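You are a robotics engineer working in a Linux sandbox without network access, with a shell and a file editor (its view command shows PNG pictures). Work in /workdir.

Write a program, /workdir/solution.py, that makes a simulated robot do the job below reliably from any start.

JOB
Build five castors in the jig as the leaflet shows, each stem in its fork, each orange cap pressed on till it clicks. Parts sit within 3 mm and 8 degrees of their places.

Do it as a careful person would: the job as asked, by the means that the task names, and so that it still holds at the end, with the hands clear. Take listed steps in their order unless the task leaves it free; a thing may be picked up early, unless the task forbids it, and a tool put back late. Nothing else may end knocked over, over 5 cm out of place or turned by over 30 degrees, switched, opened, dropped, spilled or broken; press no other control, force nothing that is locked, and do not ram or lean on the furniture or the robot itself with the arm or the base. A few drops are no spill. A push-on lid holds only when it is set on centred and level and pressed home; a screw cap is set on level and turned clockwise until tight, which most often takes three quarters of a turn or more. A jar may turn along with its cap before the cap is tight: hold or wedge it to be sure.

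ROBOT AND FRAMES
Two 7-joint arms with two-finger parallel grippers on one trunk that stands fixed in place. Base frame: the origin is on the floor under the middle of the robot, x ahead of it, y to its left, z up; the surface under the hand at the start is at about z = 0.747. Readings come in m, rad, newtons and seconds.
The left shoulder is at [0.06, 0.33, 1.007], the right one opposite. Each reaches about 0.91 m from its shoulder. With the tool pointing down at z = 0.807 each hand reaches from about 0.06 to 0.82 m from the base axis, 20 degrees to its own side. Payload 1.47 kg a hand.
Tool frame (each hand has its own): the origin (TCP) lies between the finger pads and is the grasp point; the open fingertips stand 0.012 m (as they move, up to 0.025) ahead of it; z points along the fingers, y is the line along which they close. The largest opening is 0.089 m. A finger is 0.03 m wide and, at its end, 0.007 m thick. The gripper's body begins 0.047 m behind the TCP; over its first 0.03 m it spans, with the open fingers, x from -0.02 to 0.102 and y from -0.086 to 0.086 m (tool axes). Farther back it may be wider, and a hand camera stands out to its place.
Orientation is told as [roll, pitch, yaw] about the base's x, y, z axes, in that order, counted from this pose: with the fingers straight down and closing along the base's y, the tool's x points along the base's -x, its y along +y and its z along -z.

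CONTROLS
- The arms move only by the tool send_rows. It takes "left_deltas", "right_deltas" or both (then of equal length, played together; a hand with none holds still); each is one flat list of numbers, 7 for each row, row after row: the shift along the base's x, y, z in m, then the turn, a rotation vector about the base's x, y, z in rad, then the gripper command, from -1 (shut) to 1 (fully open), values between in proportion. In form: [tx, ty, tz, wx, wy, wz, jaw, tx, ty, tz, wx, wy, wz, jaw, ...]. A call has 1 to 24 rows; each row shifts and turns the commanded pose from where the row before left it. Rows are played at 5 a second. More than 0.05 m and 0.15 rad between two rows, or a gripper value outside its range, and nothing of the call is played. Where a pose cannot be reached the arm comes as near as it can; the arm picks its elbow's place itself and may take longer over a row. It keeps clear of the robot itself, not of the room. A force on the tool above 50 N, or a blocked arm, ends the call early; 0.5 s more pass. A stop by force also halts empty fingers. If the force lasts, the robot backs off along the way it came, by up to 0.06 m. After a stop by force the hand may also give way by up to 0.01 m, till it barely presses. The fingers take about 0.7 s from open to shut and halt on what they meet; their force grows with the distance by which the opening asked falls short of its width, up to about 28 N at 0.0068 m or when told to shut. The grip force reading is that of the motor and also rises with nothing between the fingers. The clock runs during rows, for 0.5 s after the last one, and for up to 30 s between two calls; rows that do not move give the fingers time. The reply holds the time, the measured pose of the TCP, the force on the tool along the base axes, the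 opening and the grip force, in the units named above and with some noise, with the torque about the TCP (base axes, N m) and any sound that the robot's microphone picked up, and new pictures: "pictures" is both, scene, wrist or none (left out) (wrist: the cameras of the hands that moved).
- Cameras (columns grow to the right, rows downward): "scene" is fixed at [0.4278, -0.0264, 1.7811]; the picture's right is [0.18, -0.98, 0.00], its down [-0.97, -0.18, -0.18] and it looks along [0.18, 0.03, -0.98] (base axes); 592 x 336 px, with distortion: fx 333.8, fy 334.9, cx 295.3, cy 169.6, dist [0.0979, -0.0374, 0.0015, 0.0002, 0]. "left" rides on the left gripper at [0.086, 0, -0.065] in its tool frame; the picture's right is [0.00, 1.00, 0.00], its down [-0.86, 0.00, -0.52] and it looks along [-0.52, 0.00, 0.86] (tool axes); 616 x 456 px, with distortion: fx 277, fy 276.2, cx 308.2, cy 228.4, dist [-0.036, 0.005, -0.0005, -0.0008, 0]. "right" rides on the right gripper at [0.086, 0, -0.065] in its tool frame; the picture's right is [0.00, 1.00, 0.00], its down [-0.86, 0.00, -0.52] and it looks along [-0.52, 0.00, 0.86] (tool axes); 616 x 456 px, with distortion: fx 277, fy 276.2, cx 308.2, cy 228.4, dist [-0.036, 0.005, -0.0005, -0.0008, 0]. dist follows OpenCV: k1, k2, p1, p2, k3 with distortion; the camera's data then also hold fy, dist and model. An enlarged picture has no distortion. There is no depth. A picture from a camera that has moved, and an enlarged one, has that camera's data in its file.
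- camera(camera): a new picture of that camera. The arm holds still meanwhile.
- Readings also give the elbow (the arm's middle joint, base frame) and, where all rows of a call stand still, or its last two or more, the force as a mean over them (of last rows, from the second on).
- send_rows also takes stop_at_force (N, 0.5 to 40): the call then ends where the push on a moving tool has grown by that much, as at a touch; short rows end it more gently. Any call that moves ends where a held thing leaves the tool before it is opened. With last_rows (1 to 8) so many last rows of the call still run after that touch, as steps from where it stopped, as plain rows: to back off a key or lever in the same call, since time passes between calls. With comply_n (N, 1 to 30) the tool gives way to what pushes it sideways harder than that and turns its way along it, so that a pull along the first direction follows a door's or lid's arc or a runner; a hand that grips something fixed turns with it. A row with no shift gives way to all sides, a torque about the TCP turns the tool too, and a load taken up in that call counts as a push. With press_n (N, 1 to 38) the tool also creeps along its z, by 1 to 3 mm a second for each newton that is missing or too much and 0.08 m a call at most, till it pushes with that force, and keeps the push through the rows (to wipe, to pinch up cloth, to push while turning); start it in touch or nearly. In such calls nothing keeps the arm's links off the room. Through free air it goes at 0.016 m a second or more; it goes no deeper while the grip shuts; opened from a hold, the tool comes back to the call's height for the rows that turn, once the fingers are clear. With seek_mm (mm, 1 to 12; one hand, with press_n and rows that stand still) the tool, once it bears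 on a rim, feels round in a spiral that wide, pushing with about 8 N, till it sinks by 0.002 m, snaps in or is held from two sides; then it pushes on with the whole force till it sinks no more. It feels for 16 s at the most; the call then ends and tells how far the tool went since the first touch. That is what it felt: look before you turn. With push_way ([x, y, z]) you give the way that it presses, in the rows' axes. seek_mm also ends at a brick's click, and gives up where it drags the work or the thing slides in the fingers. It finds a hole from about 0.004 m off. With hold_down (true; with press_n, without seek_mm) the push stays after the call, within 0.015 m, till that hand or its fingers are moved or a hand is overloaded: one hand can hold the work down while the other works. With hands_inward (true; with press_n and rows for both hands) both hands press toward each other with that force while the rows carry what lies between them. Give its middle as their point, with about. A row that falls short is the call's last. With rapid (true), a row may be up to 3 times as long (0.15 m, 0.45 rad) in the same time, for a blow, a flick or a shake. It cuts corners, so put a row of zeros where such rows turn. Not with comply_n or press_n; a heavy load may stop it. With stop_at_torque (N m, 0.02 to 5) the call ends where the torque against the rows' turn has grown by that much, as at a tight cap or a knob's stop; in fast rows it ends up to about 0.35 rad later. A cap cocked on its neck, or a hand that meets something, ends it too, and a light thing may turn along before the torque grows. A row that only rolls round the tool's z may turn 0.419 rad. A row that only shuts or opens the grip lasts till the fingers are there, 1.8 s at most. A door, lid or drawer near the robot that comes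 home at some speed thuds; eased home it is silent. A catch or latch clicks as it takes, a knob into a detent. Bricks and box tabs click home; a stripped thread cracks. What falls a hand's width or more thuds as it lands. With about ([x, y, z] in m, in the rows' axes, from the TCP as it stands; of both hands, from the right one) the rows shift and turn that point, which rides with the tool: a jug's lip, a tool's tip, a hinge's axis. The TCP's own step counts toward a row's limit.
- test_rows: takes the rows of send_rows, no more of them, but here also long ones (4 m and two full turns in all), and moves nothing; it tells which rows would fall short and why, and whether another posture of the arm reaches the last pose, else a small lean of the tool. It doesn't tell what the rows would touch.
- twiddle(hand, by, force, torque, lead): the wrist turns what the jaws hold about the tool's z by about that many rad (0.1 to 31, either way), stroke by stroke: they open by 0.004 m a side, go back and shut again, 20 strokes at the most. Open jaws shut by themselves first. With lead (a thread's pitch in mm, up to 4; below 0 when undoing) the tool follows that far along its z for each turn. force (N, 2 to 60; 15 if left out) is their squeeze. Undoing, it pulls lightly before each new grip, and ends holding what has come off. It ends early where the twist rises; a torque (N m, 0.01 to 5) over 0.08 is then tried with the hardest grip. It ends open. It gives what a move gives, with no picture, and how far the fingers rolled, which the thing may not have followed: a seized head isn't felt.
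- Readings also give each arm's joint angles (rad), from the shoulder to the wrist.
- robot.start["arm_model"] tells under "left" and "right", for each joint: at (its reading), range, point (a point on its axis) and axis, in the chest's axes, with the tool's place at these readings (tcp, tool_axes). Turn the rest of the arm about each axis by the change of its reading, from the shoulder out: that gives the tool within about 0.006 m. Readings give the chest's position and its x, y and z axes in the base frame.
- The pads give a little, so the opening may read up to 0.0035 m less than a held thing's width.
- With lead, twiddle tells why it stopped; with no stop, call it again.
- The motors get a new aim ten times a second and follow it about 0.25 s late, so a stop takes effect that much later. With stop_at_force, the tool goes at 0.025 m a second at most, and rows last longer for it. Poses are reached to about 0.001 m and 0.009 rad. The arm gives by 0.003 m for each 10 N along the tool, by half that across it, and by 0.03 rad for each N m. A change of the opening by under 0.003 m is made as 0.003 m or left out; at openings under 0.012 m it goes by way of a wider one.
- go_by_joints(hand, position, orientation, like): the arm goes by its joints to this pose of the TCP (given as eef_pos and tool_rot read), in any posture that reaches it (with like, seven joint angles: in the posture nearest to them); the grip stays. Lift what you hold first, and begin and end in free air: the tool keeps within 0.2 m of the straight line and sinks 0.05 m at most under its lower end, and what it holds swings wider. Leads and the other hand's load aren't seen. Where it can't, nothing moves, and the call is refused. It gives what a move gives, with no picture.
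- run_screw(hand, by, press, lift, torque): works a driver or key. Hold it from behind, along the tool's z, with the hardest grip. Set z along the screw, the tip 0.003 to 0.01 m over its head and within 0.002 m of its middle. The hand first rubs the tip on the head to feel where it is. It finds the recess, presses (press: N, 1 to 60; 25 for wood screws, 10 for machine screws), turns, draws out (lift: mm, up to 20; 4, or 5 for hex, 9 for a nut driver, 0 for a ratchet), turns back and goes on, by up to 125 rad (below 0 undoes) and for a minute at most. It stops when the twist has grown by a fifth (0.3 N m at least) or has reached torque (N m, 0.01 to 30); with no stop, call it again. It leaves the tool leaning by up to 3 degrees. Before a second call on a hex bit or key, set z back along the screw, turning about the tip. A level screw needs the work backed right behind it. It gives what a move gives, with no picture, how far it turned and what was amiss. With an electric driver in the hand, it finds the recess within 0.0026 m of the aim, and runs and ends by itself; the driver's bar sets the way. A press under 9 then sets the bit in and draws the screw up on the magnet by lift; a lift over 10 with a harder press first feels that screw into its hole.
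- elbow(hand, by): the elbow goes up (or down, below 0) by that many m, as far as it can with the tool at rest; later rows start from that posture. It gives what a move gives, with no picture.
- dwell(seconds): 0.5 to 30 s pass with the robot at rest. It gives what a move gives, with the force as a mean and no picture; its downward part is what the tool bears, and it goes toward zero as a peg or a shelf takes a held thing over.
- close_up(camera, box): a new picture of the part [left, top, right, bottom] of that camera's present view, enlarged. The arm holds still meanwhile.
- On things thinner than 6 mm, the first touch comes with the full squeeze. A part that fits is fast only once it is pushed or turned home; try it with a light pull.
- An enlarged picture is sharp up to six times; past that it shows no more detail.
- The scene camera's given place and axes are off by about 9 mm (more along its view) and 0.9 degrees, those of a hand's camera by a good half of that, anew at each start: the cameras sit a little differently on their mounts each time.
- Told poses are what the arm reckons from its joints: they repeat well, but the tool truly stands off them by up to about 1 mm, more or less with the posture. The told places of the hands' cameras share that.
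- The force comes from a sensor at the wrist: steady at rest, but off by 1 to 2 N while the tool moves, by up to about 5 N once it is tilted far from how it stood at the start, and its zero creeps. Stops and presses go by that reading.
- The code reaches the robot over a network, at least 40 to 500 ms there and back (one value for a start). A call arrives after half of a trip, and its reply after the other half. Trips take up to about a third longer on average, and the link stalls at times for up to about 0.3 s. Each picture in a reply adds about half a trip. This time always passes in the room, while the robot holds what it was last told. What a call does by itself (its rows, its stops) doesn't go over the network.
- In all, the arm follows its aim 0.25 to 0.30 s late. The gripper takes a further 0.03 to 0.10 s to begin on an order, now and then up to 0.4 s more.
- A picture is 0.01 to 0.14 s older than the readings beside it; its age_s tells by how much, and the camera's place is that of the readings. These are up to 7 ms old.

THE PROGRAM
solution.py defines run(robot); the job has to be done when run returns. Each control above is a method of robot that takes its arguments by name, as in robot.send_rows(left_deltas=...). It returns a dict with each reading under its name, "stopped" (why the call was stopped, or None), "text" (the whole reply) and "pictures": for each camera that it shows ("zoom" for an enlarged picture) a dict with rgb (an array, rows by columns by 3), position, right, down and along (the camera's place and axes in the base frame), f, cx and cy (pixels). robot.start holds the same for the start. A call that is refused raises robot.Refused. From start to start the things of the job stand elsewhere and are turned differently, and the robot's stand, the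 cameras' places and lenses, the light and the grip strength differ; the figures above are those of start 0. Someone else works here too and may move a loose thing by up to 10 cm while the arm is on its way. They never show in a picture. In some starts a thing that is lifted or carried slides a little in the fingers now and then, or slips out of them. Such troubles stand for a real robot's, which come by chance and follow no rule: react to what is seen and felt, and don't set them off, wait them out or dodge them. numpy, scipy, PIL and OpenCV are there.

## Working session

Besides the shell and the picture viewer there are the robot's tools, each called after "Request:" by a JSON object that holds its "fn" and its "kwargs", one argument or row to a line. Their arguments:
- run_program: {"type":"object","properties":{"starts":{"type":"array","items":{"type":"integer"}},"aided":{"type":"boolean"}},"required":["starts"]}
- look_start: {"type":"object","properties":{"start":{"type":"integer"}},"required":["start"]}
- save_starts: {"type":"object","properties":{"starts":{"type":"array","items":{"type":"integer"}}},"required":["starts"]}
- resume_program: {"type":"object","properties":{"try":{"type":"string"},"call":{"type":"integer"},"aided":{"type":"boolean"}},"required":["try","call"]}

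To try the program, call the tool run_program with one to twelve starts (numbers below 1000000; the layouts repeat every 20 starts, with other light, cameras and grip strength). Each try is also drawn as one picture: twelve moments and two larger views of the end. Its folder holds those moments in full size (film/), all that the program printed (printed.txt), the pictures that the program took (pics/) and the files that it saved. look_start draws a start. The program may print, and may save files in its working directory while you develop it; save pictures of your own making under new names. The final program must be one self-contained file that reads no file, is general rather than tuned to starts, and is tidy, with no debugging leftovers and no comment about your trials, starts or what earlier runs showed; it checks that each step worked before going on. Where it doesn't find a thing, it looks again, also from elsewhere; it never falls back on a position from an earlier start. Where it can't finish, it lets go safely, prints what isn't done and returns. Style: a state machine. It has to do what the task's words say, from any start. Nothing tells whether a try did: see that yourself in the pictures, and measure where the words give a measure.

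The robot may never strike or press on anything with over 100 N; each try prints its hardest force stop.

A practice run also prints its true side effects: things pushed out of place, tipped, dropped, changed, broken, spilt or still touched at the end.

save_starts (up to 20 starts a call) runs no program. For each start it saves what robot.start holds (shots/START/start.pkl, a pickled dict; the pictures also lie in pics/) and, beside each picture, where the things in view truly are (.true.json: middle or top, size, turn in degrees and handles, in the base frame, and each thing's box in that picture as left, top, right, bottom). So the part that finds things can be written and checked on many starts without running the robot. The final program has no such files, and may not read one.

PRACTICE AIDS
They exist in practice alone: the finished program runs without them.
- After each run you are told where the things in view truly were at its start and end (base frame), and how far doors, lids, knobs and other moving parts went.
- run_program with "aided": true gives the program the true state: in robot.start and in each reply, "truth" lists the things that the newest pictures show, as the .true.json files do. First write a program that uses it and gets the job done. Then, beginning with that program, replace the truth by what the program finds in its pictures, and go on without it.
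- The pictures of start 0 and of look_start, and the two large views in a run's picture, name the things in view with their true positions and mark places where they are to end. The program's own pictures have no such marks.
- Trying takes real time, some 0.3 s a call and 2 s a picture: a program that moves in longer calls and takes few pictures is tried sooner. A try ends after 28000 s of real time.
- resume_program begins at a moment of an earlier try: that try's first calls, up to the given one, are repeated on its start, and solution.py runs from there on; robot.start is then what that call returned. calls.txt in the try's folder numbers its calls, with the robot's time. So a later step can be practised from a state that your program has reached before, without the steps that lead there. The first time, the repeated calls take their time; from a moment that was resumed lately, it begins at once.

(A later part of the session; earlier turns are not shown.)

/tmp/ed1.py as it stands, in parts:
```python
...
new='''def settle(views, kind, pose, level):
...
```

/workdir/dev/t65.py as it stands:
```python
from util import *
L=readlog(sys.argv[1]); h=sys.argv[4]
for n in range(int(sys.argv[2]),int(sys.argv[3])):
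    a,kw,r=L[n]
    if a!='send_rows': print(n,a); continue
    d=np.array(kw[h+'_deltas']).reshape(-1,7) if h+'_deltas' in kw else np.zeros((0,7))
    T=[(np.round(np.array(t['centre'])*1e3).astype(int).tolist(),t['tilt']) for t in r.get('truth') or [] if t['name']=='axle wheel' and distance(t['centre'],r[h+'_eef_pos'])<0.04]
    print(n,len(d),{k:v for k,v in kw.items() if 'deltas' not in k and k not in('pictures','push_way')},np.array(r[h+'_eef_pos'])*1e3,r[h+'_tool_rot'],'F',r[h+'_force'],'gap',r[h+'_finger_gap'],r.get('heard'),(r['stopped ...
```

```bash
cd /workdir; cat runs/036_start101/out.txt | sed -n 20,60p | cut -c1-200; cd dev; python3 t65.py 036_start101 540 612 right
```

```text
#346 Lp3 s0.87 sh20.9>13.8>4.0>-0.3 v0.86
plain wheel: it is not between the fingers
   #371 Lp1 s0.88 grip failed #377
  inspect #387 [662 250] p[587 218 756] t0 s0.82 |  
   #408 t804.1 the left tool went since the first touch: [-0.0003, -0.0005, 0.0]
#392 Lp1 s0.88 sh21.6>20.9>8.0>-0.3 v0.83
#416 Lp4 s0.88 sh-0.1 v0.91
   #453 t887.3 the left tool went since the first touch: [-0.0015, 0.0023, 0.0002]
#437 Lp2 l0.22 s0.82 sh21.4>16.8>8.2>-0.0 v0.90
DROP cap #474 [506 -18 852]
cap: it slipped out of the fingers
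  search #477 0004 [502 -64] [505 -20]
  inspect #486 [502 -64] c[503 -65 758] t0 s0.75 |  
cap: it is not between the fingers
   #491 Rc2 s0.32 t0 z4.0 grip failed #498
  inspect #508 [503 -65] c[503 -65 758] t0 s0.74 |  
cap: something is in the way
   #513 Rc2 w22 r0.2 s0.35 t0 z4.0 grip failed #514
  inspect #524 [503 -65] c[503 -65 758] t0 s0.75 |  
cap: something is in the way
   #529 Rc2 l0.28 w22 r0.7 s0.74 t0 z4.0 grip failed #530
  inspect #540 [503 -65] c[503 -65 758] t0 s0.77 |  
#545 Rc2 s0.86 sh5.1>4.9>1.2 v1.00 F30 True
   #584 t1264.4 stopped in row 2 (right hand): the force on the tool passed its limit at 62 N (the readings are from after the stop); the commanded pose is now the measured one
   #585 t1265.4 stopped in row 2 (right hand): the force on the tool passed its limit at 79 N (the readings are from after the stop); the commanded pose is now the measured one
   #586 t1266.5 stopped in row 2 (right hand): the force on the tool passed its limit at 62 N (the readings are from after the stop); the commanded pose is now the measured one
   #587 t1267.5 stopped in row 2 (right hand): the force on the tool passed its limit at 82 N (the readings are from after the stop); the commanded pose is now the measured one
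   #588 t1268.5 stopped in row 2 (right hand): the force on the tool passed its limit at 66 N (the readings are from after the stop); the commanded pose is now the measured one
   #589 t1269.6 stopped in row 2 (right hand): the force on the tool passed its limit at 83 N (the readings are from after the stop); the commanded pose is now the measured one
   #590 t1270.6 stopped in row 2 (right hand): the force on the tool passed its limit at 82 N (the readings are from after the stop); the commanded pose is now the measured one
   #591 t1271.6 stopped in row 2 (right hand): the force on the tool passed its limit at 69 N (the readings are from after the stop); the commanded pose is now the measured one
   #592 t1272.7 stopped in row 2 (right hand): the force on the tool passed its limit at 65 N (the readings are from after the stop); the commanded pose is now the measured one
   #593 t1273.8 stopped in row 2 (right hand): the force on the tool passed its limit at 84 N (the readings are from after the stop); the commanded pose is now the measured one
   #594 t1274.8 stopped in row 2 (right hand): the force on the tool passed its limit at 80 N (the readings are from after the stop); the commanded pose is now the measured one
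   #595 t1275.9 stopped in row 2 (right hand): the force on the tool passed its limit at 63 N (the readings are from after the stop); the commanded pose is now the measured one
   #596 t1276.9 stopped in row 2 (right hand): the force on the tool passed its limit at 83 N (the readings are from after the stop); the commanded pose is now the measured one
   #597 t1277.9 stopped in row 2 (right hand): the force on the tool passed its limit at 69 N (the readings are from after the stop); the commanded pose is now the measured one
   #598 t1279.0 stopped in row 2 (right hand): the force on the tool passed its limit at 67 N (the readings are from after the stop); the commanded pose is now the measured one
cap: laid down, to be taken anew
  inspect #614 [377  20] c[378  19 746] t0 s0.81 |  
#620 Lc0 s0.62 t0 z-8.0 sh4.7>1.1 v1.00 F20 True
540 camera
541 24 {} [ 516.6 -173.2  860.8] [0.113, -0.241, 2.863] F [0.1, 0.4, 1.0] gap 0.0357 None  []
542 19 {} [ 533.6 -259.9  850.3] [0.004, 0.0, 0.916] F [0.3, -0.1, -0.1] gap 0.0357 None  []
543 camera
544 5 {} [ 575.2 -290.1  850.6] [-0.002, 0.0, 0.916] F [0.0, 0.0, 0.1] gap 0.0357 None  []
545 camera
546 17 {'stop_at_force': 5} [ 574.4 -290.4  775.6] [-0.002, 0.0, 0.916] F [0.2, 0.1, 0.8] gap 0.0357 None  []
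547 1 {} [ 574.4 -290.3  775.5] [-0.002, 0.0, 0.916] F [0.2, 0.3, 0.4] gap 0.0315 None  []
548 1 {} [ 574.4 -290.3  775.5] [-0.002, 0.0, 0.916] F [0.2, 0.2, 0.6] gap 0.0277 None  []
549 1 {} [ 574.4 -290.3  775.5] [-0.002, 0.0, 0.916] F [0.1, 0.3, 0.4] gap 0.0236 None  []
550 1 {} [ 574.4 -290.3  775.5] [-0.003, 0.0, 0.916] F [-0.1, 0.2, 0.6] gap 0.0217 None  []
551 1 {} [ 574.4 -290.3  775.6] [-0.003, 0.0, 0.916] F [0.0, 0.2, 0.2] gap 0.0217 None  []
552 close_up
553 3 {} [ 573.9 -290.2  795.3] [-0.002, 0.0, 0.916] F [0.1, -0.2, -0.4] gap 0.0217 None  []
554 2 {} [ 574.1 -290.3  852. ] [-0.002, 0.0, 0.916] F [0.0, 0.1, 0.4] gap 0.0217 None  []
555 13 {} [505.5  64.4 852.2] [0.004, 0.002, 1.175] F [0.6, 0.0, 0.0] gap 0.0217 None  [([505, 66, 781], 0)]
556 close_up
557 camera
558 5 {'stop_at_force': 5} [505.2  65.2 840.6] [-0.006, 0.002, 1.175] F [0.2, -0.1, 0.3] gap 0.0217 None  [([505, 66, 781], 0)]
559 8 {'stop_at_force': 5} [505.3  65.4 834.9] [-0.006, 0.002, 1.175] F [0.5, 0.2, 0.5] gap 0.0217 None stopped in row 6 ( [([505, 66, 781], 0)]
560 3 {'press_n': 7, 'comply_n': 1} [505.7  65.5 834.7] [-0.005, -0.002, 1.175] F [-1.7, -0.9, 7.3] gap 0.0217 None  [([505, 66, 781], 0)]
561 3 {'press_n': 7, 'comply_n': 1} [504.8  65.1 831. ] [-0.009, -0.002, 1.174] F [0.5, 0.3, 4.1] gap 0.0217 None  [([505, 65, 781], 0)]
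562 1 {} [504.2  64.8 828.4] [-0.007, -0.002, 1.174] F [-0.4, 0.3, -0.1] gap 0.0357 None  [([505, 65, 781], 0)]
563 1 {} [503.6  63.8 850.3] [-0.009, -0.002, 1.174] F [0.1, -0.2, -0.1] gap 0.0357 None  [([505, 65, 781], 0)]
564 4 {} [504.6  65.3 850.3] [-0.009, -0.002, 1.174] F [0.1, 0.2, 0.4] gap 0.0357 None  [([505, 65, 781], 0)]
565 camera
566 4 {} [505.3  65.1 850.6] [0.005, -0.002, 1.175] F [-0.1, 0.3, 0.0] gap 0.0357 None  [([505, 65, 781], 0)]
567 1 {} [505.3  65.  850.6] [0.005, -0.002, 1.175] F [-0.1, 0.3, 0.3] gap 0.0 None  [([505, 65, 781], 0)]
568 2 {'stop_at_force': 5} [505.3  65.  842.5] [0.005, 0.0, 1.175] F [0.0, 0.7, 0.0] gap 0.0 None  [([505, 65, 781], 0)]
569 24 {'stop_at_force': 20} [506.1  65.5 838.9] [0.002, -0.002, 1.175] F [0.0, -0.3, 0.8] gap 0.0 None stopped in row 13  [([505, 66, 781], 0)]
570 24 {'stop_at_force': 30} [507.1  65.6 837.7] [0.002, -0.002, 1.175] F [-0.4, -0.3, 1.7] gap 0.0 snap stopped in row 14  [([506, 66, 781], 0)]
571 1 {} [505.8  65.5 850.2] [0.002, 0.0, 1.175] F [-0.2, 0.1, -0.2] gap 0.0361 None  [([505, 66, 781], 0)]
572 7 {} [553.  -64.  850.6] [0.0, -0.002, 1.585] F [0.3, 0.1, -0.4] gap 0.0361 None  []
573 camera
574 5 {} [502.8 -64.8 850.2] [-0.002, 0.007, 1.593] F [0.4, 0.1, 0.0] gap 0.0361 None  []
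575 camera
576 17 {'stop_at_force': 5} [502.9 -64.6 779.1] [-0.002, -0.002, 1.594] F [-0.3, 0.1, -0.3] gap 0.0361 None  []
577 1 {} [503.  -64.5 779.2] [-0.004, -0.002, 1.594] F [0.0, 0.0, 0.2] gap 0.0319 None  []
578 1 {} [504.4 -64.1 779.8] [-0.005, -0.004, 1.595] F [2.5, 1.1, -0.8] gap 0.0285 None  []
579 1 {} [504.6 -62.9 780.2] [-0.005, -0.005, 1.588] F [3.2, 2.8, -1.5] gap 0.0247 None  []
580 1 {} [504.8 -62.9 780.2] [-0.005, -0.007, 1.585] F [4.4, 3.8, 0.0] gap 0.0243 None  []
581 1 {} [504.9 -62.7 780.2] [-0.007, -0.005, 1.58] F [3.8, 3.2, 0.2] gap 0.0239 None  []
582 close_up
583 3 {} [505.  -62.7 780.2] [-0.007, -0.005, 1.578] F [22.8, 14.3, -41.2] gap 0.0239 None  []
584 2 {} [505.2 -62.4 780.4] [-0.007, -0.007, 1.571] F [3.7, 1.2, -2.5] gap 0.0236 None stopped in row 2 ( []
585 2 {} [505.1 -62.4 780.4] [-0.009, -0.009, 1.571] F [4.7, 1.3, -4.7] gap 0.0236 None stopped in row 2 ( []
586 2 {} [505.1 -62.4 780.4] [-0.01, -0.009, 1.57] F [3.8, 1.6, -3.7] gap 0.0236 None stopped in row 2 ( []
587 2 {} [505.1 -62.5 780.5] [-0.01, -0.011, 1.57] F [4.8, 1.9, -5.0] gap 0.0236 None stopped in row 2 ( []
588 2 {} [505.1 -62.5 780.5] [-0.01, -0.011, 1.57] F [5.1, 1.3, -5.0] gap 0.0236 None stopped in row 2 ( []
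589 2 {} [505.1 -62.5 780.6] [-0.012, -0.012, 1.571] F [3.5, 2.7, -5.8] gap 0.0236 None stopped in row 2 ( []
590 2 {} [505.  -62.6 780.6] [-0.012, -0.014, 1.571] F [4.6, 2.8, -5.9] gap 0.0236 None stopped in row 2 ( []
591 2 {} [505.  -62.6 780.6] [-0.012, -0.014, 1.571] F [4.7, 1.6, -4.0] gap 0.0236 None stopped in row 2 ( []
592 9 {} [505.  -62.6 780.7] [-0.012, -0.016, 1.571] F [5.0, 0.7, -2.9] gap 0.0236 None stopped in row 2 ( []
593 2 {} [505.  -62.6 780.7] [-0.014, -0.017, 1.571] F [4.8, 1.5, -6.8] gap 0.0236 None stopped in row 2 ( []
594 2 {} [505.  -62.7 780.8] [-0.014, -0.017, 1.571] F [6.4, 0.4, -5.9] gap 0.0236 None stopped in row 2 ( []
595 2 {} [505.  -62.7 780.8] [-0.015, -0.019, 1.571] F [7.3, 1.6, -6.6] gap 0.0236 None stopped in row 2 ( []
596 2 {} [504.9 -62.8 780.9] [-0.018, -0.023, 1.572] F [6.3, 1.8, -7.0] gap 0.0236 None stopped in row 2 ( []
597 2 {} [504.6 -62.7 780.8] [-0.019, -0.024, 1.574] F [6.7, 0.7, -5.2] gap 0.0232 None stopped in row 2 ( []
598 2 {} [503.3 -62.7 783.8] [-0.033, -0.033, 1.576] F [0.6, 1.2, 1.1] gap 0.022 None stopped in row 2 ( []
599 2 {} [503.  -63.1 851.2] [-0.028, -0.03, 1.578] F [-0.3, 0.5, -0.2] gap 0.022 None  []
600 7 {} [379.4  21.6 852.2] [-0.002, -0.002, 1.313] F [-0.1, 0.1, 0.0] gap 0.022 None  []
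601 20 {'stop_at_force': 3} [379.1  21.5 770.6] [-0.002, -0.002, 1.313] F [0.1, 0.2, 0.2] gap 0.022 None stopped in row 19  []
602 1 {} [378.7  21.5 772.6] [-0.002, -0.002, 1.313] F [-0.5, 0.0, 0.2] gap 0.022 None  []
603 1 {} [379.   21.6 772.7] [-0.005, -0.002, 1.308] F [-0.1, 0.0, -0.1] gap 0.0456 None  []
604 5 {} [379.2  21.2 812.2] [-0.005, -0.002, 1.308] F [-0.2, -0.1, 0.3] gap 0.0456 None  []
605 1 {} [379.8  21.  850.8] [-0.003, -0.007, 1.307] F [0.5, 0.6, -0.2] gap 0.0885 None  []
606 13 {} [344.2  47.6 867.8] [-0.004, 0.256, 2.435] F [0.0, 0.3, 0.1] gap 0.0885 None  []
607 camera
608 13 {} [372.4   8.2 873.9] [-0.002, -0.201, 1.239] F [0.1, 0.1, 0.3] gap 0.0885 None  []
609 camera
610 24 {} [383.4  29.2 873.3] [0.0, -0.204, -2.466] F [-0.1, 0.0, 0.6] gap 0.0885 None  []
611 4 {} [385.3  31.  873.8] [0.0, -0.204, -2.248] F [0.0, 0.3, 0.7] gap 0.0885 None  []
```

```bash
cd /workdir; ls runs/036_start101; ls runs/036_start101/pics | sed -n 1,400p | tr '\n' ' ' | cut -c1-4000; cd dev; python3 t65.py 036_start101 486 535 right | grep -v camera; cat p1_geometry.py
```

```text
calls.txt
film
film.png
log.00
log.01
log.02
out.txt
pics
printed.txt
solution.py
000_left.json 000_left.png 000_right.json 000_right.png 000_scene.json 000_scene.png 004_scene.json 004_scene.png 006_right.json 006_right.png 009_right.json 009_right.png 011_right.json 011_right.png 014_right.json 014_right.png 016_right.json 016_right.png 019_right.json 019_right.png 022_right.json 022_right.png 025_right.json 025_right.png 029_left.json 029_left.png 032_left.json 032_left.png 034_left.json 034_left.png 037_left.json 037_left.png 039_left.json 039_left.png 042_left.json 042_left.png 045_left.json 045_left.png 048_left.json 048_left.png 051_left.json 051_left.png 053_left.json 053_left.png 064_zoom.json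 064_zoom.png 069_zoom.json 069_zoom.png 070_left.json 070_left.png 077_left.json 077_left.png 080_left.json 080_left.png 082_left.json 082_left.png 092_zoom.json 092_zoom.png 101_left.json 101_left.png 104_left.json 104_left.png 106_left.json 106_left.png 110_left.json 110_left.png 112_left.json 112_left.png 118_right.json 118_right.png 121_right.json 121_right.png 127_zoom.json 127_zoom.png 137_left.json 137_left.png 139_left.json 139_left.png 153_zoom.json 153_zoom.png 158_zoom.json 158_zoom.png 159_left.json 159_left.png 166_left.json 166_left.png 168_left.json 168_left.png 170_left.json 170_left.png 180_zoom.json 180_zoom.png 184_zoom.json 184_zoom.png 185_left.json 185_left.png 192_left.json 192_left.png 194_left.json 194_left.png 196_left.json 196_left.png 206_zoom.json 206_zoom.png 210_zoom.json 210_zoom.png 211_left.json 211_left.png 217_left.json 217_left.png 220_left.json 220_left.png 222_left.json 222_left.png 232_zoom.json 232_zoom.png 237_zoom.json 237_zoom.png 238_left.json 238_left.png 244_left.json 244_left.png 248_right.json 248_right.png 250_right.json 250_right.png 257_zoom.json 257_zoom.png 261_zoom.json 261_zoom.png 262_right.json 262_right.png 269_right.json 269_right.png 271_right.json 271_right.png 273_right.json 273_right.png 281_zoom.json 281_zoom.png 285_zoom.json 285_zoom.png 286_right.json 286_right.png 292_right.json 292_right.png 295_right.json 295_right.png 297_right.json 297_right.png 304_zoom.json 304_zoom.png 309_zoom.json 309_zoom.png 310_right.json 310_right.png 316_right.json 316_right.png 318_right.json 318_right.png 320_right.json 320_right.png 328_zoom.json 328_zoom.png 332_zoom.json 332_zoom.png 333_right.json 333_right.png 339_right.json 339_right.png 341_right.json 341_right.png 344_right.json 344_right.png 351_zoom.json 351_zoom.png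 355_zoom.json 355_zoom.png 356_right.json 356_right.png 363_right.json 363_right.png 366_left.json 366_left.png 368_left.json 368_left.png 374_zoom.json 374_zoom.png 378_zoom.json 378_zoom.png 379_left.json 379_left.png 386_left.json 386_left.png 388_left.json 388_left.png 390_left.json 390_left.png 396_zoom.json 396_zoom.png 400_zoom.json 400_zoom.png 401_left.json 401_left.png 412_left.json 412_left.png 414_left.json 414_left.png 416_left.json 416_left.png 426_left.json 426_left.png 428_left.json 428_left.png 431_left.json 431_left.png 433_left.json 433_left.png 437_left.json 437_left.png 439_left.json 439_left.png 445_zoom.json 445_zoom.png 449_zoom.json 449_zoom.png 450_left.json 450_left.png 460_left.json 460_left.png 462_left.json 462_left.png 464_left.json 464_left.png 470_zoom.json 470_zoom.png 474_zoom.json 474_zoom.png 475_left.json 475_left.png 481_left.json 481_left.png 483_left.json 483_left.png 486_left.json 486_left.png 492_zoom.json 492_zoom.png 496_zoom.json 496_zoom.png 497_left.json 497_left.png 508_left.json 508_left.png 511_right.json 511_right.png 513_right.json 513_right.png 521_zoom.json 521_zoom.png 528_right.json 528_right.png 530_right.json 530_right.png 532_right.json 532_right.png 535_right.json 535_right.png 537_right.json 537_right.png 541_right.json 541_right.png 543_right.json 543_right.png 553_right.json 553_right.png 555_right.json 555_right.png 558_right.json 558_right.png 560_right.json 560_right.png 564_right.json 564_right.png 566_right.json 566_right.png 570_right.json 570_right.png 572_right.json
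487 24 {} [463.3 -67.6 855.1] [0.122, -0.098, 2.552] F [-0.1, 0.0, 0.2] gap 0.0365 None  []
488 9 {} [454.1 -71.2 850.2] [0.002, 0.004, 1.666] F [0.6, 0.6, -0.1] gap 0.0365 None  []
490 5 {} [503.2 -64.6 850.1] [-0.001, -0.005, 1.67] F [0.2, -0.1, 0.2] gap 0.0365 None  []
492 17 {'stop_at_force': 5} [503.2 -65.  779.2] [0.002, 0.003, 1.677] F [0.5, -0.1, 0.1] gap 0.0365 None  []
493 1 {} [502.8 -64.3 779.5] [0.003, 0.003, 1.677] F [-1.0, 1.4, 0.3] gap 0.0327 None  []
494 1 {} [501.7 -64.2 779.6] [0.003, 0.004, 1.668] F [-1.7, 1.5, 1.0] gap 0.0293 None  []
495 1 {} [501.8 -64.2 779.6] [0.003, 0.004, 1.667] F [-2.6, 1.7, 1.1] gap 0.0293 None  []
496 1 {} [501.8 -64.1 779.6] [0.003, 0.004, 1.667] F [-2.6, 1.6, 1.1] gap 0.0289 None  []
497 1 {} [501.9 -64.1 779.6] [0.004, 0.004, 1.665] F [-2.3, 2.0, 1.4] gap 0.0289 None  []
498 1 {} [503.3 -64.5 779.7] [0.003, 0.003, 1.674] F [-0.1, 0.2, 0.4] gap 0.0361 None  []
499 2 {} [502.9 -64.9 850.6] [0.002, 0.001, 1.676] F [0.4, 0.5, 0.2] gap 0.0885 None  []
500 8 {} [480.4 -29.4 867.4] [-0.002, 0.244, 2.139] F [0.4, 0.3, 0.4] gap 0.0885 None  [([506, -20, 781], 0)]
502 13 {} [495.7 -75.4 874.6] [-0.003, -0.197, 0.939] F [0.4, 0.2, 0.1] gap 0.0885 None  [([506, -105, 781], 0)]
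504 24 {} [512.  -59.2 874.6] [0.005, -0.194, -2.764] F [0.0, 0.5, 0.6] gap 0.0885 None  [([506, -20, 781], 0)]
505 4 {} [512.5 -58.  874.8] [0.004, -0.194, -2.548] F [0.0, 0.4, 0.7] gap 0.0885 None  [([506, -20, 781], 0)]
507 18 {} [493.7 -56.6 872.4] [-0.002, -0.202, -0.74] F [0.3, 0.5, 0.0] gap 0.0885 None  [([506, -20, 781], 0)]
509 24 {} [463.1 -65.4 857. ] [0.117, -0.103, 2.546] F [-0.3, 0.3, 0.5] gap 0.0285 None  []
510 9 {} [454.9 -68.4 851.8] [0.005, 0.0, 1.658] F [0.2, 0.2, 0.3] gap 0.0285 None  []
512 5 {} [502.4 -65.2 850.4] [-0.003, 0.002, 1.658] F [0.1, 0.2, 0.1] gap 0.0285 None  [([506, -105, 781], 0)]
514 17 {'stop_at_force': 5} [503.5 -64.7 783. ] [-0.002, 0.004, 1.656] F [0.0, -0.1, 0.8] gap 0.0289 None stopped in row 17  []
515 2 {} [502.9 -64.5 849.8] [0.002, -0.004, 1.656] F [-0.2, 0.3, 0.1] gap 0.0889 None  []
516 8 {} [480.8 -29.7 868.6] [0.0, 0.253, 2.14] F [0.5, 0.2, 0.1] gap 0.0889 None  [([506, -20, 781], 0)]
518 13 {} [495.6 -74.9 873.4] [-0.005, -0.199, 0.939] F [0.2, 0.0, 0.1] gap 0.0889 None  [([506, -105, 781], 0)]
520 24 {} [512.4 -58.1 873.4] [0.004, -0.199, -2.77] F [-0.2, 0.2, 0.7] gap 0.0889 None  [([506, -20, 781], 0)]
521 4 {} [513.1 -57.5 873.6] [0.004, -0.199, -2.548] F [0.1, 0.2, 0.9] gap 0.0889 None  [([506, -20, 781], 0)]
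523 18 {} [494.2 -55.3 873.4] [0.0, -0.203, -0.744] F [0.6, 0.2, -0.1] gap 0.0889 None  [([506, -20, 781], 0)]
525 24 {} [461.2 -69.5 856.8] [0.286, 0.038, 2.583] F [0.5, 0.4, 0.1] gap 0.0289 None  []
526 9 {} [451.8 -73.4 852. ] [-0.002, 0.281, 1.712] F [0.1, 0.5, 0.4] gap 0.0289 None  []
528 5 {} [503.1 -66.2 853.6] [0.007, 0.278, 1.714] F [0.0, 0.8, 0.4] gap 0.0289 None  [([506, -105, 781], 0)]
530 16 {'stop_at_force': 5} [503.7 -62.7 788. ] [-0.007, 0.278, 1.716] F [0.5, 2.9, 1.4] gap 0.0293 None stopped in row 16  []
531 2 {} [503.1 -64.6 854.9] [-0.004, 0.285, 1.715] F [0.3, 0.1, 0.3] gap 0.0889 None  []
532 7 {} [480.9 -28.6 866.5] [-0.002, 0.248, 2.138] F [0.2, 0.4, 0.5] gap 0.0889 None  [([505, -19, 781], 0)]
534 13 {} [495.8 -75.1 874.8] [-0.002, -0.199, 0.941] F [-0.1, 0.0, -0.2] gap 0.0889 None  [([505, -105, 781], 0)]
"""Builds five twin-wheel castors in the jig, in the order of the leaflet:
axle wheels into the rings, bodies on the axles, plain wheels, then the caps."""
import math
from dataclasses import dataclass
from enum import Enum, auto
from functools import lru_cache, partial

import cv2
import numpy as np
from scipy import ndimage
from scipy.optimize import least_squares
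from scipy.spatial import ConvexHull, KDTree
from scipy.spatial.transform import Rotation

# ---------------------------------------------------------------------------
# Geometry
# ---------------------------------------------------------------------------

MM = 0.001
UP = np.array([0.0, 0.0, 1.0])
TOOL_DOWN = np.diag([-1.0, 1.0, -1.0])


def turn(vector):
    return Rotation.from_rotvec(vector).as_matrix()


def wrap(angle, period=2 * math.pi):
    return (angle + period / 2) % period - period / 2


def distance(a, b):
    """How far two points lie apart as seen from above."""
    return np.linalg.norm(np.subtract(a, b)[..., :2], axis=-1)


def angle_between(a, b):
    return math.acos(np.clip(a @ b, -1, 1))


def heading(angle):
    return np.array([math.cos(angle), math.sin(angle), 0.0])


def tool_axes(yaw, lean):
    """The tool turned about the vertical, its fingers leaning away from the camera."""
    return turn(UP * yaw) @ turn([0, -lean, 0]) @ TOOL_DOWN


def slope(tool):
    return angle_between(tool.R[:, 2], -UP)


@dataclass(eq=False)
class Pose:
    p: np.ndarray
    R: np.ndarray

    @staticmethod
    def level(p, yaw=0.0):
        return Pose(np.array(p, float), turn(UP * yaw))

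    def __call__(self, points):
        return np.asarray(points) @ self.R.T + self.p

    def __matmul__(self, other):
        return Pose(self(other.p), self.R @ other.R)

    def inverse(self):
        return Pose(-self.R.T @ self.p, self.R.T)

    def moved(self, twist):
        """Shifted by twist[:3] and turned about its own origin by twist[3:]."""
        return Pose(self.p + twist[:3], turn(twist[3:]) @ self.R)

    def twist_to(self, other):
        return np.r_[other.p - self.p, Rotation.from_matrix(other.R @ self.R.T).as_rotvec()]

    def raised(self, height):
        return Pose(self.p + UP * height, self.R)

    def stepped(self, x=0.0, y=0.0, z=0.0):
        """Shifted along its own axes."""
        return Pose(self([x, y, z]), self.R)

    @property
    def yaw(self):
        return math.atan2(self.R[1, 0] - self.R[0, 1], self.R[0, 0] + self.R[1, 1])

    @property
    def tilt(self):
        return angle_between(self.R[:, 2], UP)


# ---------------------------------------------------------------------------
# Shapes of the parts (mm; origin in the middle of the part, z along the axle)
# ---------------------------------------------------------------------------

GREY, BLUE, ORANGE = range(3)


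@dataclass(eq=False)
class Outline:
    """A convex solid, or a loop on a face; sign tells whether its inside is higher
    (1) or lower (-1) in the picture's channel than its outside, or either (0)."""
    points: np.ndarray
    channel: int = GREY
    sign: int = -1
    face: np.ndarray = None
    hole: bool = False


def loop(radius, z, count=40, start=0.0, end=360.0):
    a = np.radians(np.linspace(start, end, count, endpoint=end - start < 360))
    return np.stack([radius * np.cos(a), radius * np.sin(a), np.full(count, z)], 1) * MM


def lathe(*profile):
    return np.vstack([loop(radius, z) for radius, z in profile])


def along_stem(*profile):
    return lathe(*profile)[:, [2, 0, 1]] + STEM_OFFSET


def prism(corners, half):
    rim = np.vstack(np.linspace(corners, np.roll(corners, 1, 0), 3, endpoint=False))
    return np.array([(x, y, z) for x, y in rim for z in (-half, half)]) * MM


def arc(radii, half, start, end):
    return np.vstack([loop(r, z, 5, start, end) for r in radii for z in (-half, half)])


STEM_OFFSET = np.array([0, -17.8, 0]) * MM

TYRE = Outline(lathe((23.3, -8), (24.7, -6.5), (25, 0), (24.7, 6.5), (23.3, 8)), sign=0)
WHEEL_FACES = [Outline(loop(21.4, 8), face=UP), Outline(loop(21.4, -8), face=-UP)]
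AXLE = Outline(lathe((4, 8), (4, 48.4), (3.4, 49)), sign=0)
PLAIN_WHEEL_SHAPE = [TYRE, *WHEEL_FACES]
AXLE_WHEEL_SHAPE = [TYRE, AXLE, *WHEEL_FACES]
BODY_SHAPE = [
    Outline(lathe((21.8, -5.5), (21.8, 5.5))),
    Outline(lathe((7, -8.4), (7, 8.4))),
    Outline(prism([(0, -21.9), (19.4, -24.8), (30, -24.5), (30, -7), (27, -3), (0, 0)], 5.4)),
    Outline(along_stem((4, 16), (8.1, 20), (8.1, 40))),
    Outline(along_stem((5.5, 40), (5.5, 61), (4, 62.5)), sign=0),
    *(Outline(arc((27, 29.3), 16.6, a, a + 21.6)) for a in (-8.6, 13, 34.5, 56)),
    Outline(np.vstack([arc((27,), 5.5, -8.6, 77.6), arc((0,), 5.5, 0, 0)])),
]
CAP_SHAPE = [Outline(lathe((11, -5.3), (11, 2.5), (8.85, 4.8)), ORANGE, 1)]
RING_SHAPE = [Outline(lathe((29.5, 0), (29.5, 5.6)), BLUE, 1),
              *(Outline(loop(r, z), BLUE, -1, UP, hole=True) for r, z in ((25.4, 0), (25.4, 3.7), (27.2, 5.6)))]
FORK_SHAPE = [Outline(prism([(46.5, -29.5), (54.5, -29.5), (54.5, -6.5), (46.5, -6.5)], 14.5) + UP * 0.0145, BLUE, 1)]
PEG_SHAPE = [Outline(lathe((7, -19), (7, -8))), Outline(lathe((3.3, -8), (3.3, 6))),
             Outline(prism([(46, -25), (54, -25), (54, -11), (46, -11)], 6.5) - UP * 0.012)]

# The jig's frame lies on its plate, amid the five rings, with x along the stems.
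RINGS = np.array([(-42, -85, 0), (-42, 0, 0), (-42, 85, 0), (63, -42.5, 0), (63, 42.5, 0)]) * MM
TABLE, BOARDS = -0.012, -0.004
SLABS = np.array([(-77, -127, 131, 127, 0), (-87, 149, 300, 298, -4), (-87, -298, 300, -149, -4)]) * MM


def headroom(jig, points, margin=0.0):
    """How high points lie over the table, or over the plate or a board if they are within margin of it."""
    local, ground = jig.inverse()(points), TABLE
    for slab in SLABS:
        over = ((local[..., :2] > slab[:2] - margin) & (local[..., :2] < slab[2:4] + margin)).all(-1)
        ground = np.where(over, slab[4], ground)
    return local[..., 2] - ground


def points_of(shape):
    return np.vstack([outline.points for outline in shape])


def surface_of(shape):
    """Points all along the edges of a shape's solids."""
    facets = np.vstack([o.points[ConvexHull(o.points).simplices] for o in shape if o.face is None])
    points = np.linspace(facets, np.roll(facets, 1, 1), 12).reshape(-1, 3)
    return points[np.unique(np.round(points / 0.0015), axis=0, return_index=True)[1]]


# ---------------------------------------------------------------------------
# The gripper, and the ways in which it can hold each part
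# ---------------------------------------------------------------------------

ALL_YAWS = np.radians(np.arange(0, 360, 7.5))
ROOM = 0.0005  # between the gripper's boxes, which are drawn amply, and other things
LEANS = (0, 0.08, 0.16, -0.16, 0.22, 0.28, -0.28, 0.34, 0.42, 0.5)
# A finger's pad, rib, joint and link: half width, span outward from the pad's face, span back from the tip.
FINGER = np.array([(15.5, 0, 8, 45, 0), (10, 0, 16, 45, 8), (15.5, 2, 24, 90, 39), (15.5, 2, 48, 90, 50)]) * MM


def fingertip(gap):
    """How far the fingertips stand ahead of the TCP; they swing on 55 mm links."""
    return math.sqrt(0.055 ** 2 - (gap / 2 - 0.0089) ** 2) - 0.030


def gripper_boxes(gap):
    """Lowest and highest corners, in the tool's frame, of the camera, the wrist, the palm and the fingers."""
    tip, pad = fingertip(gap), gap / 2
    boxes = [((0.024, -0.045, -0.1), (0.102, 0.045, -0.047)), ((-0.055, -0.055, -0.25), (0.055, 0.055, -0.1)),
             ((-0.03, -0.09, -0.1), (0.024, 0.09, -0.045))]
    boxes += [((-half, side * (pad + inner), tip - back), (half, side * (pad + outer), tip - front))
              for side in (-1, 1) for half, inner, outer, back, front in FINGER]
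    return np.sort(np.array(boxes), axis=1)


@lru_cache
def gripper_points(gap, count=6):
    """A grid of points in each of the gripper's boxes."""
    shares = np.stack(np.meshgrid(*[np.linspace(0, 1, count)] * 3), -1).reshape(-1, 3)
    return np.vstack([low + shares * (high - low) for low, high in gripper_boxes(gap)])


@dataclass(eq=False)
class Grip:
    tool: Pose  # in the part's frame
    width: float
    opening: float
    risk: float = 0.0
    least_room: float = ROOM

    @property
    def slant(self):
        """The angle between the fingers and the axle."""
        return math.pi - self.tool.tilt

    def altered(self, aside=0.0, back=0.0, slack=1.0, least_room=ROOM):
        """The same grip set aside, less deep, less widely opened or closer to other things."""
        opening = min(self.opening, self.width + slack)
        risk = 40 * abs(aside) + 200 * back + 30 * (self.opening - opening)
        return Grip(self.tool.stepped(x=aside, z=-back), self.width, opening, self.risk + risk, least_room)


def grips_from_end(contact, depth, width, opening, yaws=ALL_YAWS, leans=LEANS, flip=0.0, aside=0.0):
    """Grips along the axle, with the fingertips reaching past the point of contact by depth.
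    Leaning fingers are set aside by so much, which brings their lower corners nearer to it."""
    grips = []
    for lean in leans:
        for yaw in np.multiply(yaws, math.cos(flip)):
            tool = Pose(contact, turn([flip, 0, 0]) @ tool_axes(yaw, lean))
            ahead = depth - (0.013 - aside) * abs(lean) - fingertip(width)
            grips.append(Grip(tool.stepped(x=-aside * np.sign(lean), z=ahead), width, opening))
    return grips


def grips_from_side(contact, depth, width, opening, across, ways, asides=(0,)):
    """Grips that close across one direction, with the fingers pointing more or less one of the ways."""
    tools = [Pose(contact, np.array([np.cross(across, way), across, way]).T @ turn([0, lean, 0]) @ turn(UP * roll))
             for way in ways for roll in (0, math.pi) for lean in np.arange(-0.75, 0.8, 0.25)]
    return [Grip(tool.stepped(x=aside, z=depth - fingertip(width)), width, opening)
            for tool in tools for aside in asides]


def grips_around(contact, depth, width, opening, axis=UP, asides=(0,)):
    """Grips across a cylinder, from all around it."""
    ways = [turn(axis * roll) @ [0, 1, 0] for roll in ALL_YAWS]
    return [grip for way in ways
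            for grip in grips_from_side(contact, depth, width, opening, np.cross(axis, way), [way], asides)]


@dataclass(eq=False)
class Kind:
    """A sort of part, and how it is handled."""
    name: str
    shape: list
    rest: float          # height of its origin over the board
    seated: float        # the same over the jig's plate, once it is in place
    travel: float        # how far it slides into its place
    grips: list          # those with which it can be set in
    rescue_grips: list   # those for when it has fallen over
    doubt: float = 0.55  # the share of its edges that something else may well show
    round: bool = True

    def __post_init__(self):
        self.surface = surface_of(self.shape)
        self.rescue_grips = [grip for grip in self.rescue_grips if self.bites(grip)]

    def bites(self, grip):
        """Whether both pads meet the part, and nothing wider lies between the fingers."""
        x, y, z = grip.tool.inverse()(self.surface).T
        depth = fingertip(grip.width) - z
        between, on_pads = (np.abs(x) < 0.016) & (depth > -0.001), (np.abs(x) < 0.013) & (depth > 0.0015)
        return on_pads.any() and np.ptp(y[on_pads]) > grip.width - 0.0015 and np.ptp(y[between]) < grip.width + 0.002


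ORIGIN = np.zeros(3)
COMPASS = [heading(quarter * math.pi / 2) for quarter in range(4)]
HOOD = heading(0.61)
HUB_AND_HOOD = HOOD * 0.0037, 0.0065, 0.051, 0.066
ACROSS_HOOD = grips_from_end(*HUB_AND_HOOD, np.radians([125, 135, 145, -55, -45, -65]))
HOOD_YAWS = np.radians(np.r_[105:170:10, -75:-10:10])
ON_EDGE = (grips_around(ORIGIN, 0.007, 0.050, 0.064)
           + grips_from_side(ORIGIN, -0.008, 0.016, 0.032, UP, COMPASS))
AXLE_WHEEL = Kind('axle wheel', AXLE_WHEEL_SHAPE, rest=0.008, seated=0.008, travel=0.006,
                  grips=grips_from_end(UP * 0.035, 0.015, 0.008, 0.034),
                  rescue_grips=ON_EDGE + grips_around(UP * 0.035, 0.005, 0.008, 0.024)
                  + grips_from_end(ORIGIN, 0.004, 0.050, 0.064, flip=math.pi))
BODY = Kind('body', BODY_SHAPE, rest=0.019, seated=0.025, travel=0.041, doubt=0.5, round=False,
            grips=ACROSS_HOOD + [grip.altered(back=0.004) for grip in ACROSS_HOOD],
            rescue_grips=grips_from_end(*HUB_AND_HOOD, HOOD_YAWS)
            + grips_from_end(*HUB_AND_HOOD, HOOD_YAWS, flip=math.pi)
            + grips_around(STEM_OFFSET + [0.058, 0, 0], 0.005, 0.011, 0.024, axis=heading(0))
            + grips_around(STEM_OFFSET + [0.066, 0, 0], 0.005, 0.011, 0.022, axis=heading(0))
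            + grips_from_side(HOOD * 0.028, 0.009, 0.033, 0.046, UP, [-HOOD])
            + grips_from_side(ORIGIN, 0.004, 0.017, 0.032, UP, [HOOD]))
PLAIN_WHEEL = Kind('plain wheel', PLAIN_WHEEL_SHAPE, rest=0.008, seated=0.042, travel=0.023,
                   grips=grips_from_end(ORIGIN, 0.006, 0.050, 0.062), rescue_grips=ON_EDGE)
CAP = Kind('cap', CAP_SHAPE, rest=0.0053, seated=0.0555, travel=0.007, doubt=0.45,
           grips=grips_from_end(ORIGIN, 0.0038, 0.022, 0.036, aside=0.008),
           rescue_grips=grips_around(ORIGIN, 0.003, 0.022, 0.036, asides=(-0.011, 0, 0.011))
           + grips_from_side(ORIGIN, -0.003, 0.010, 0.022, UP, COMPASS)
           + grips_from_end(ORIGIN, -0.0016, 0.022, 0.036, leans=[0], flip=math.pi)
           + grips_from_end(ORIGIN, 0.003, 0.022, 0.036, flip=math.pi, aside=0.008))
LEAFLET = (AXLE_WHEEL, BODY, PLAIN_WHEEL, CAP)


@dataclass(eq=False)
class Part:
    kind: Kind
    pose: Pose
    support: float = 1.0  # the share of its edges that the pictures showed

    @property
    def likely(self):
        return self.support > self.kind.doubt

    @property
    def points(self):
        return self.pose(points_of(self.kind.shape))

    @property
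    def figure(self):
        return self.kind.shape, self.pose
```

```bash
cd /workdir; ls runs/036_start101/pics | grep png | tr '\n' ' ' | cut -c1900-3200; grep -n "close_up" runs/036_start101/calls.txt | sed -n 30,50p
```

```text
ght.png 570_right.png 572_right.png 575_right.png 577_right.png 581_right.png 583_right.png 587_right.png 589_right.png 592_right.png 594_right.png 598_right.png 600_right.png 607_zoom.png 611_zoom.png 612_right.png 620_right.png 628_right.png 630_right.png 638_zoom.png 663_right.png 665_right.png 668_right.png 670_right.png 675_left.png 677_left.png 684_zoom.png 688_zoom.png 689_left.png 696_left.png 705_right.png 707_right.png 714_zoom.png 718_zoom.png 719_right.png 725_right.png 732_right.png 734_right.png 743_zoom.png 750_right.png 752_right.png 754_right.png 757_right.png 759_right.png 762_right.png 765_right.png 769_right.png 771_right.png 774_right.png 776_right.png 779_right.png 781_right.png 788_zoom.png 793_zoom.png 794_right.png 800_right.png 807_right.png 809_right.png 814_zoom.png 822_left.png 824_left.png 845_right.png 847_right.png 850_right.png 852_right.png 857_left.png 859_left.png 866_zoom.png 874_right.png 876_right.png 887_zoom.png 892_right.png 894_right.png 896_right.png 900_right.png 902_right.png 905_right.png 907_right.png 915_zoom.png 925_right.png 927_right.png 930_right.png 932_right.png 937_left.png 939_left.png 946_zoom.png 950_zoom.png 951_left.png 959_left.png 966_left.png 969_left.png 
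426:426 830.0 s close_up
443:443 856.6 s close_up
447:447 862.8 s close_up
470:470 939.7 s close_up
552:552 1215.4 s close_up
556:556 1221.6 s close_up
582:582 1261.9 s close_up
627:627 1369.1 s close_up
631:631 1374.3 s close_up
656:656 1439.9 s close_up
660:660 1445.9 s close_up
684:684 1514.8 s close_up
728:728 1662.3 s close_up
732:732 1669.4 s close_up
753:753 1723.2 s close_up
803:803 1864.6 s close_up
824:824 1918.2 s close_up
851:851 1985.4 s close_up
881:881 2082.0 s close_up
885:885 2087.7 s close_up
```

```bash
cd /workdir; python3 -c "
from PIL import Image
d='runs/036_start101/pics/'
ims=[Image.open(d+n).convert('RGB').resize((616,456)) for n in ('630_right.png','638_zoom.png','663_right.png','969_left.png')]
m=Image.new('RGB',(1232,912))
for i,im in enumerate(ims): m.paste(im,((i%2)*616,(i//2)*456))
m.save('/tmp/a101.png')"
```

```text
(no output)
```

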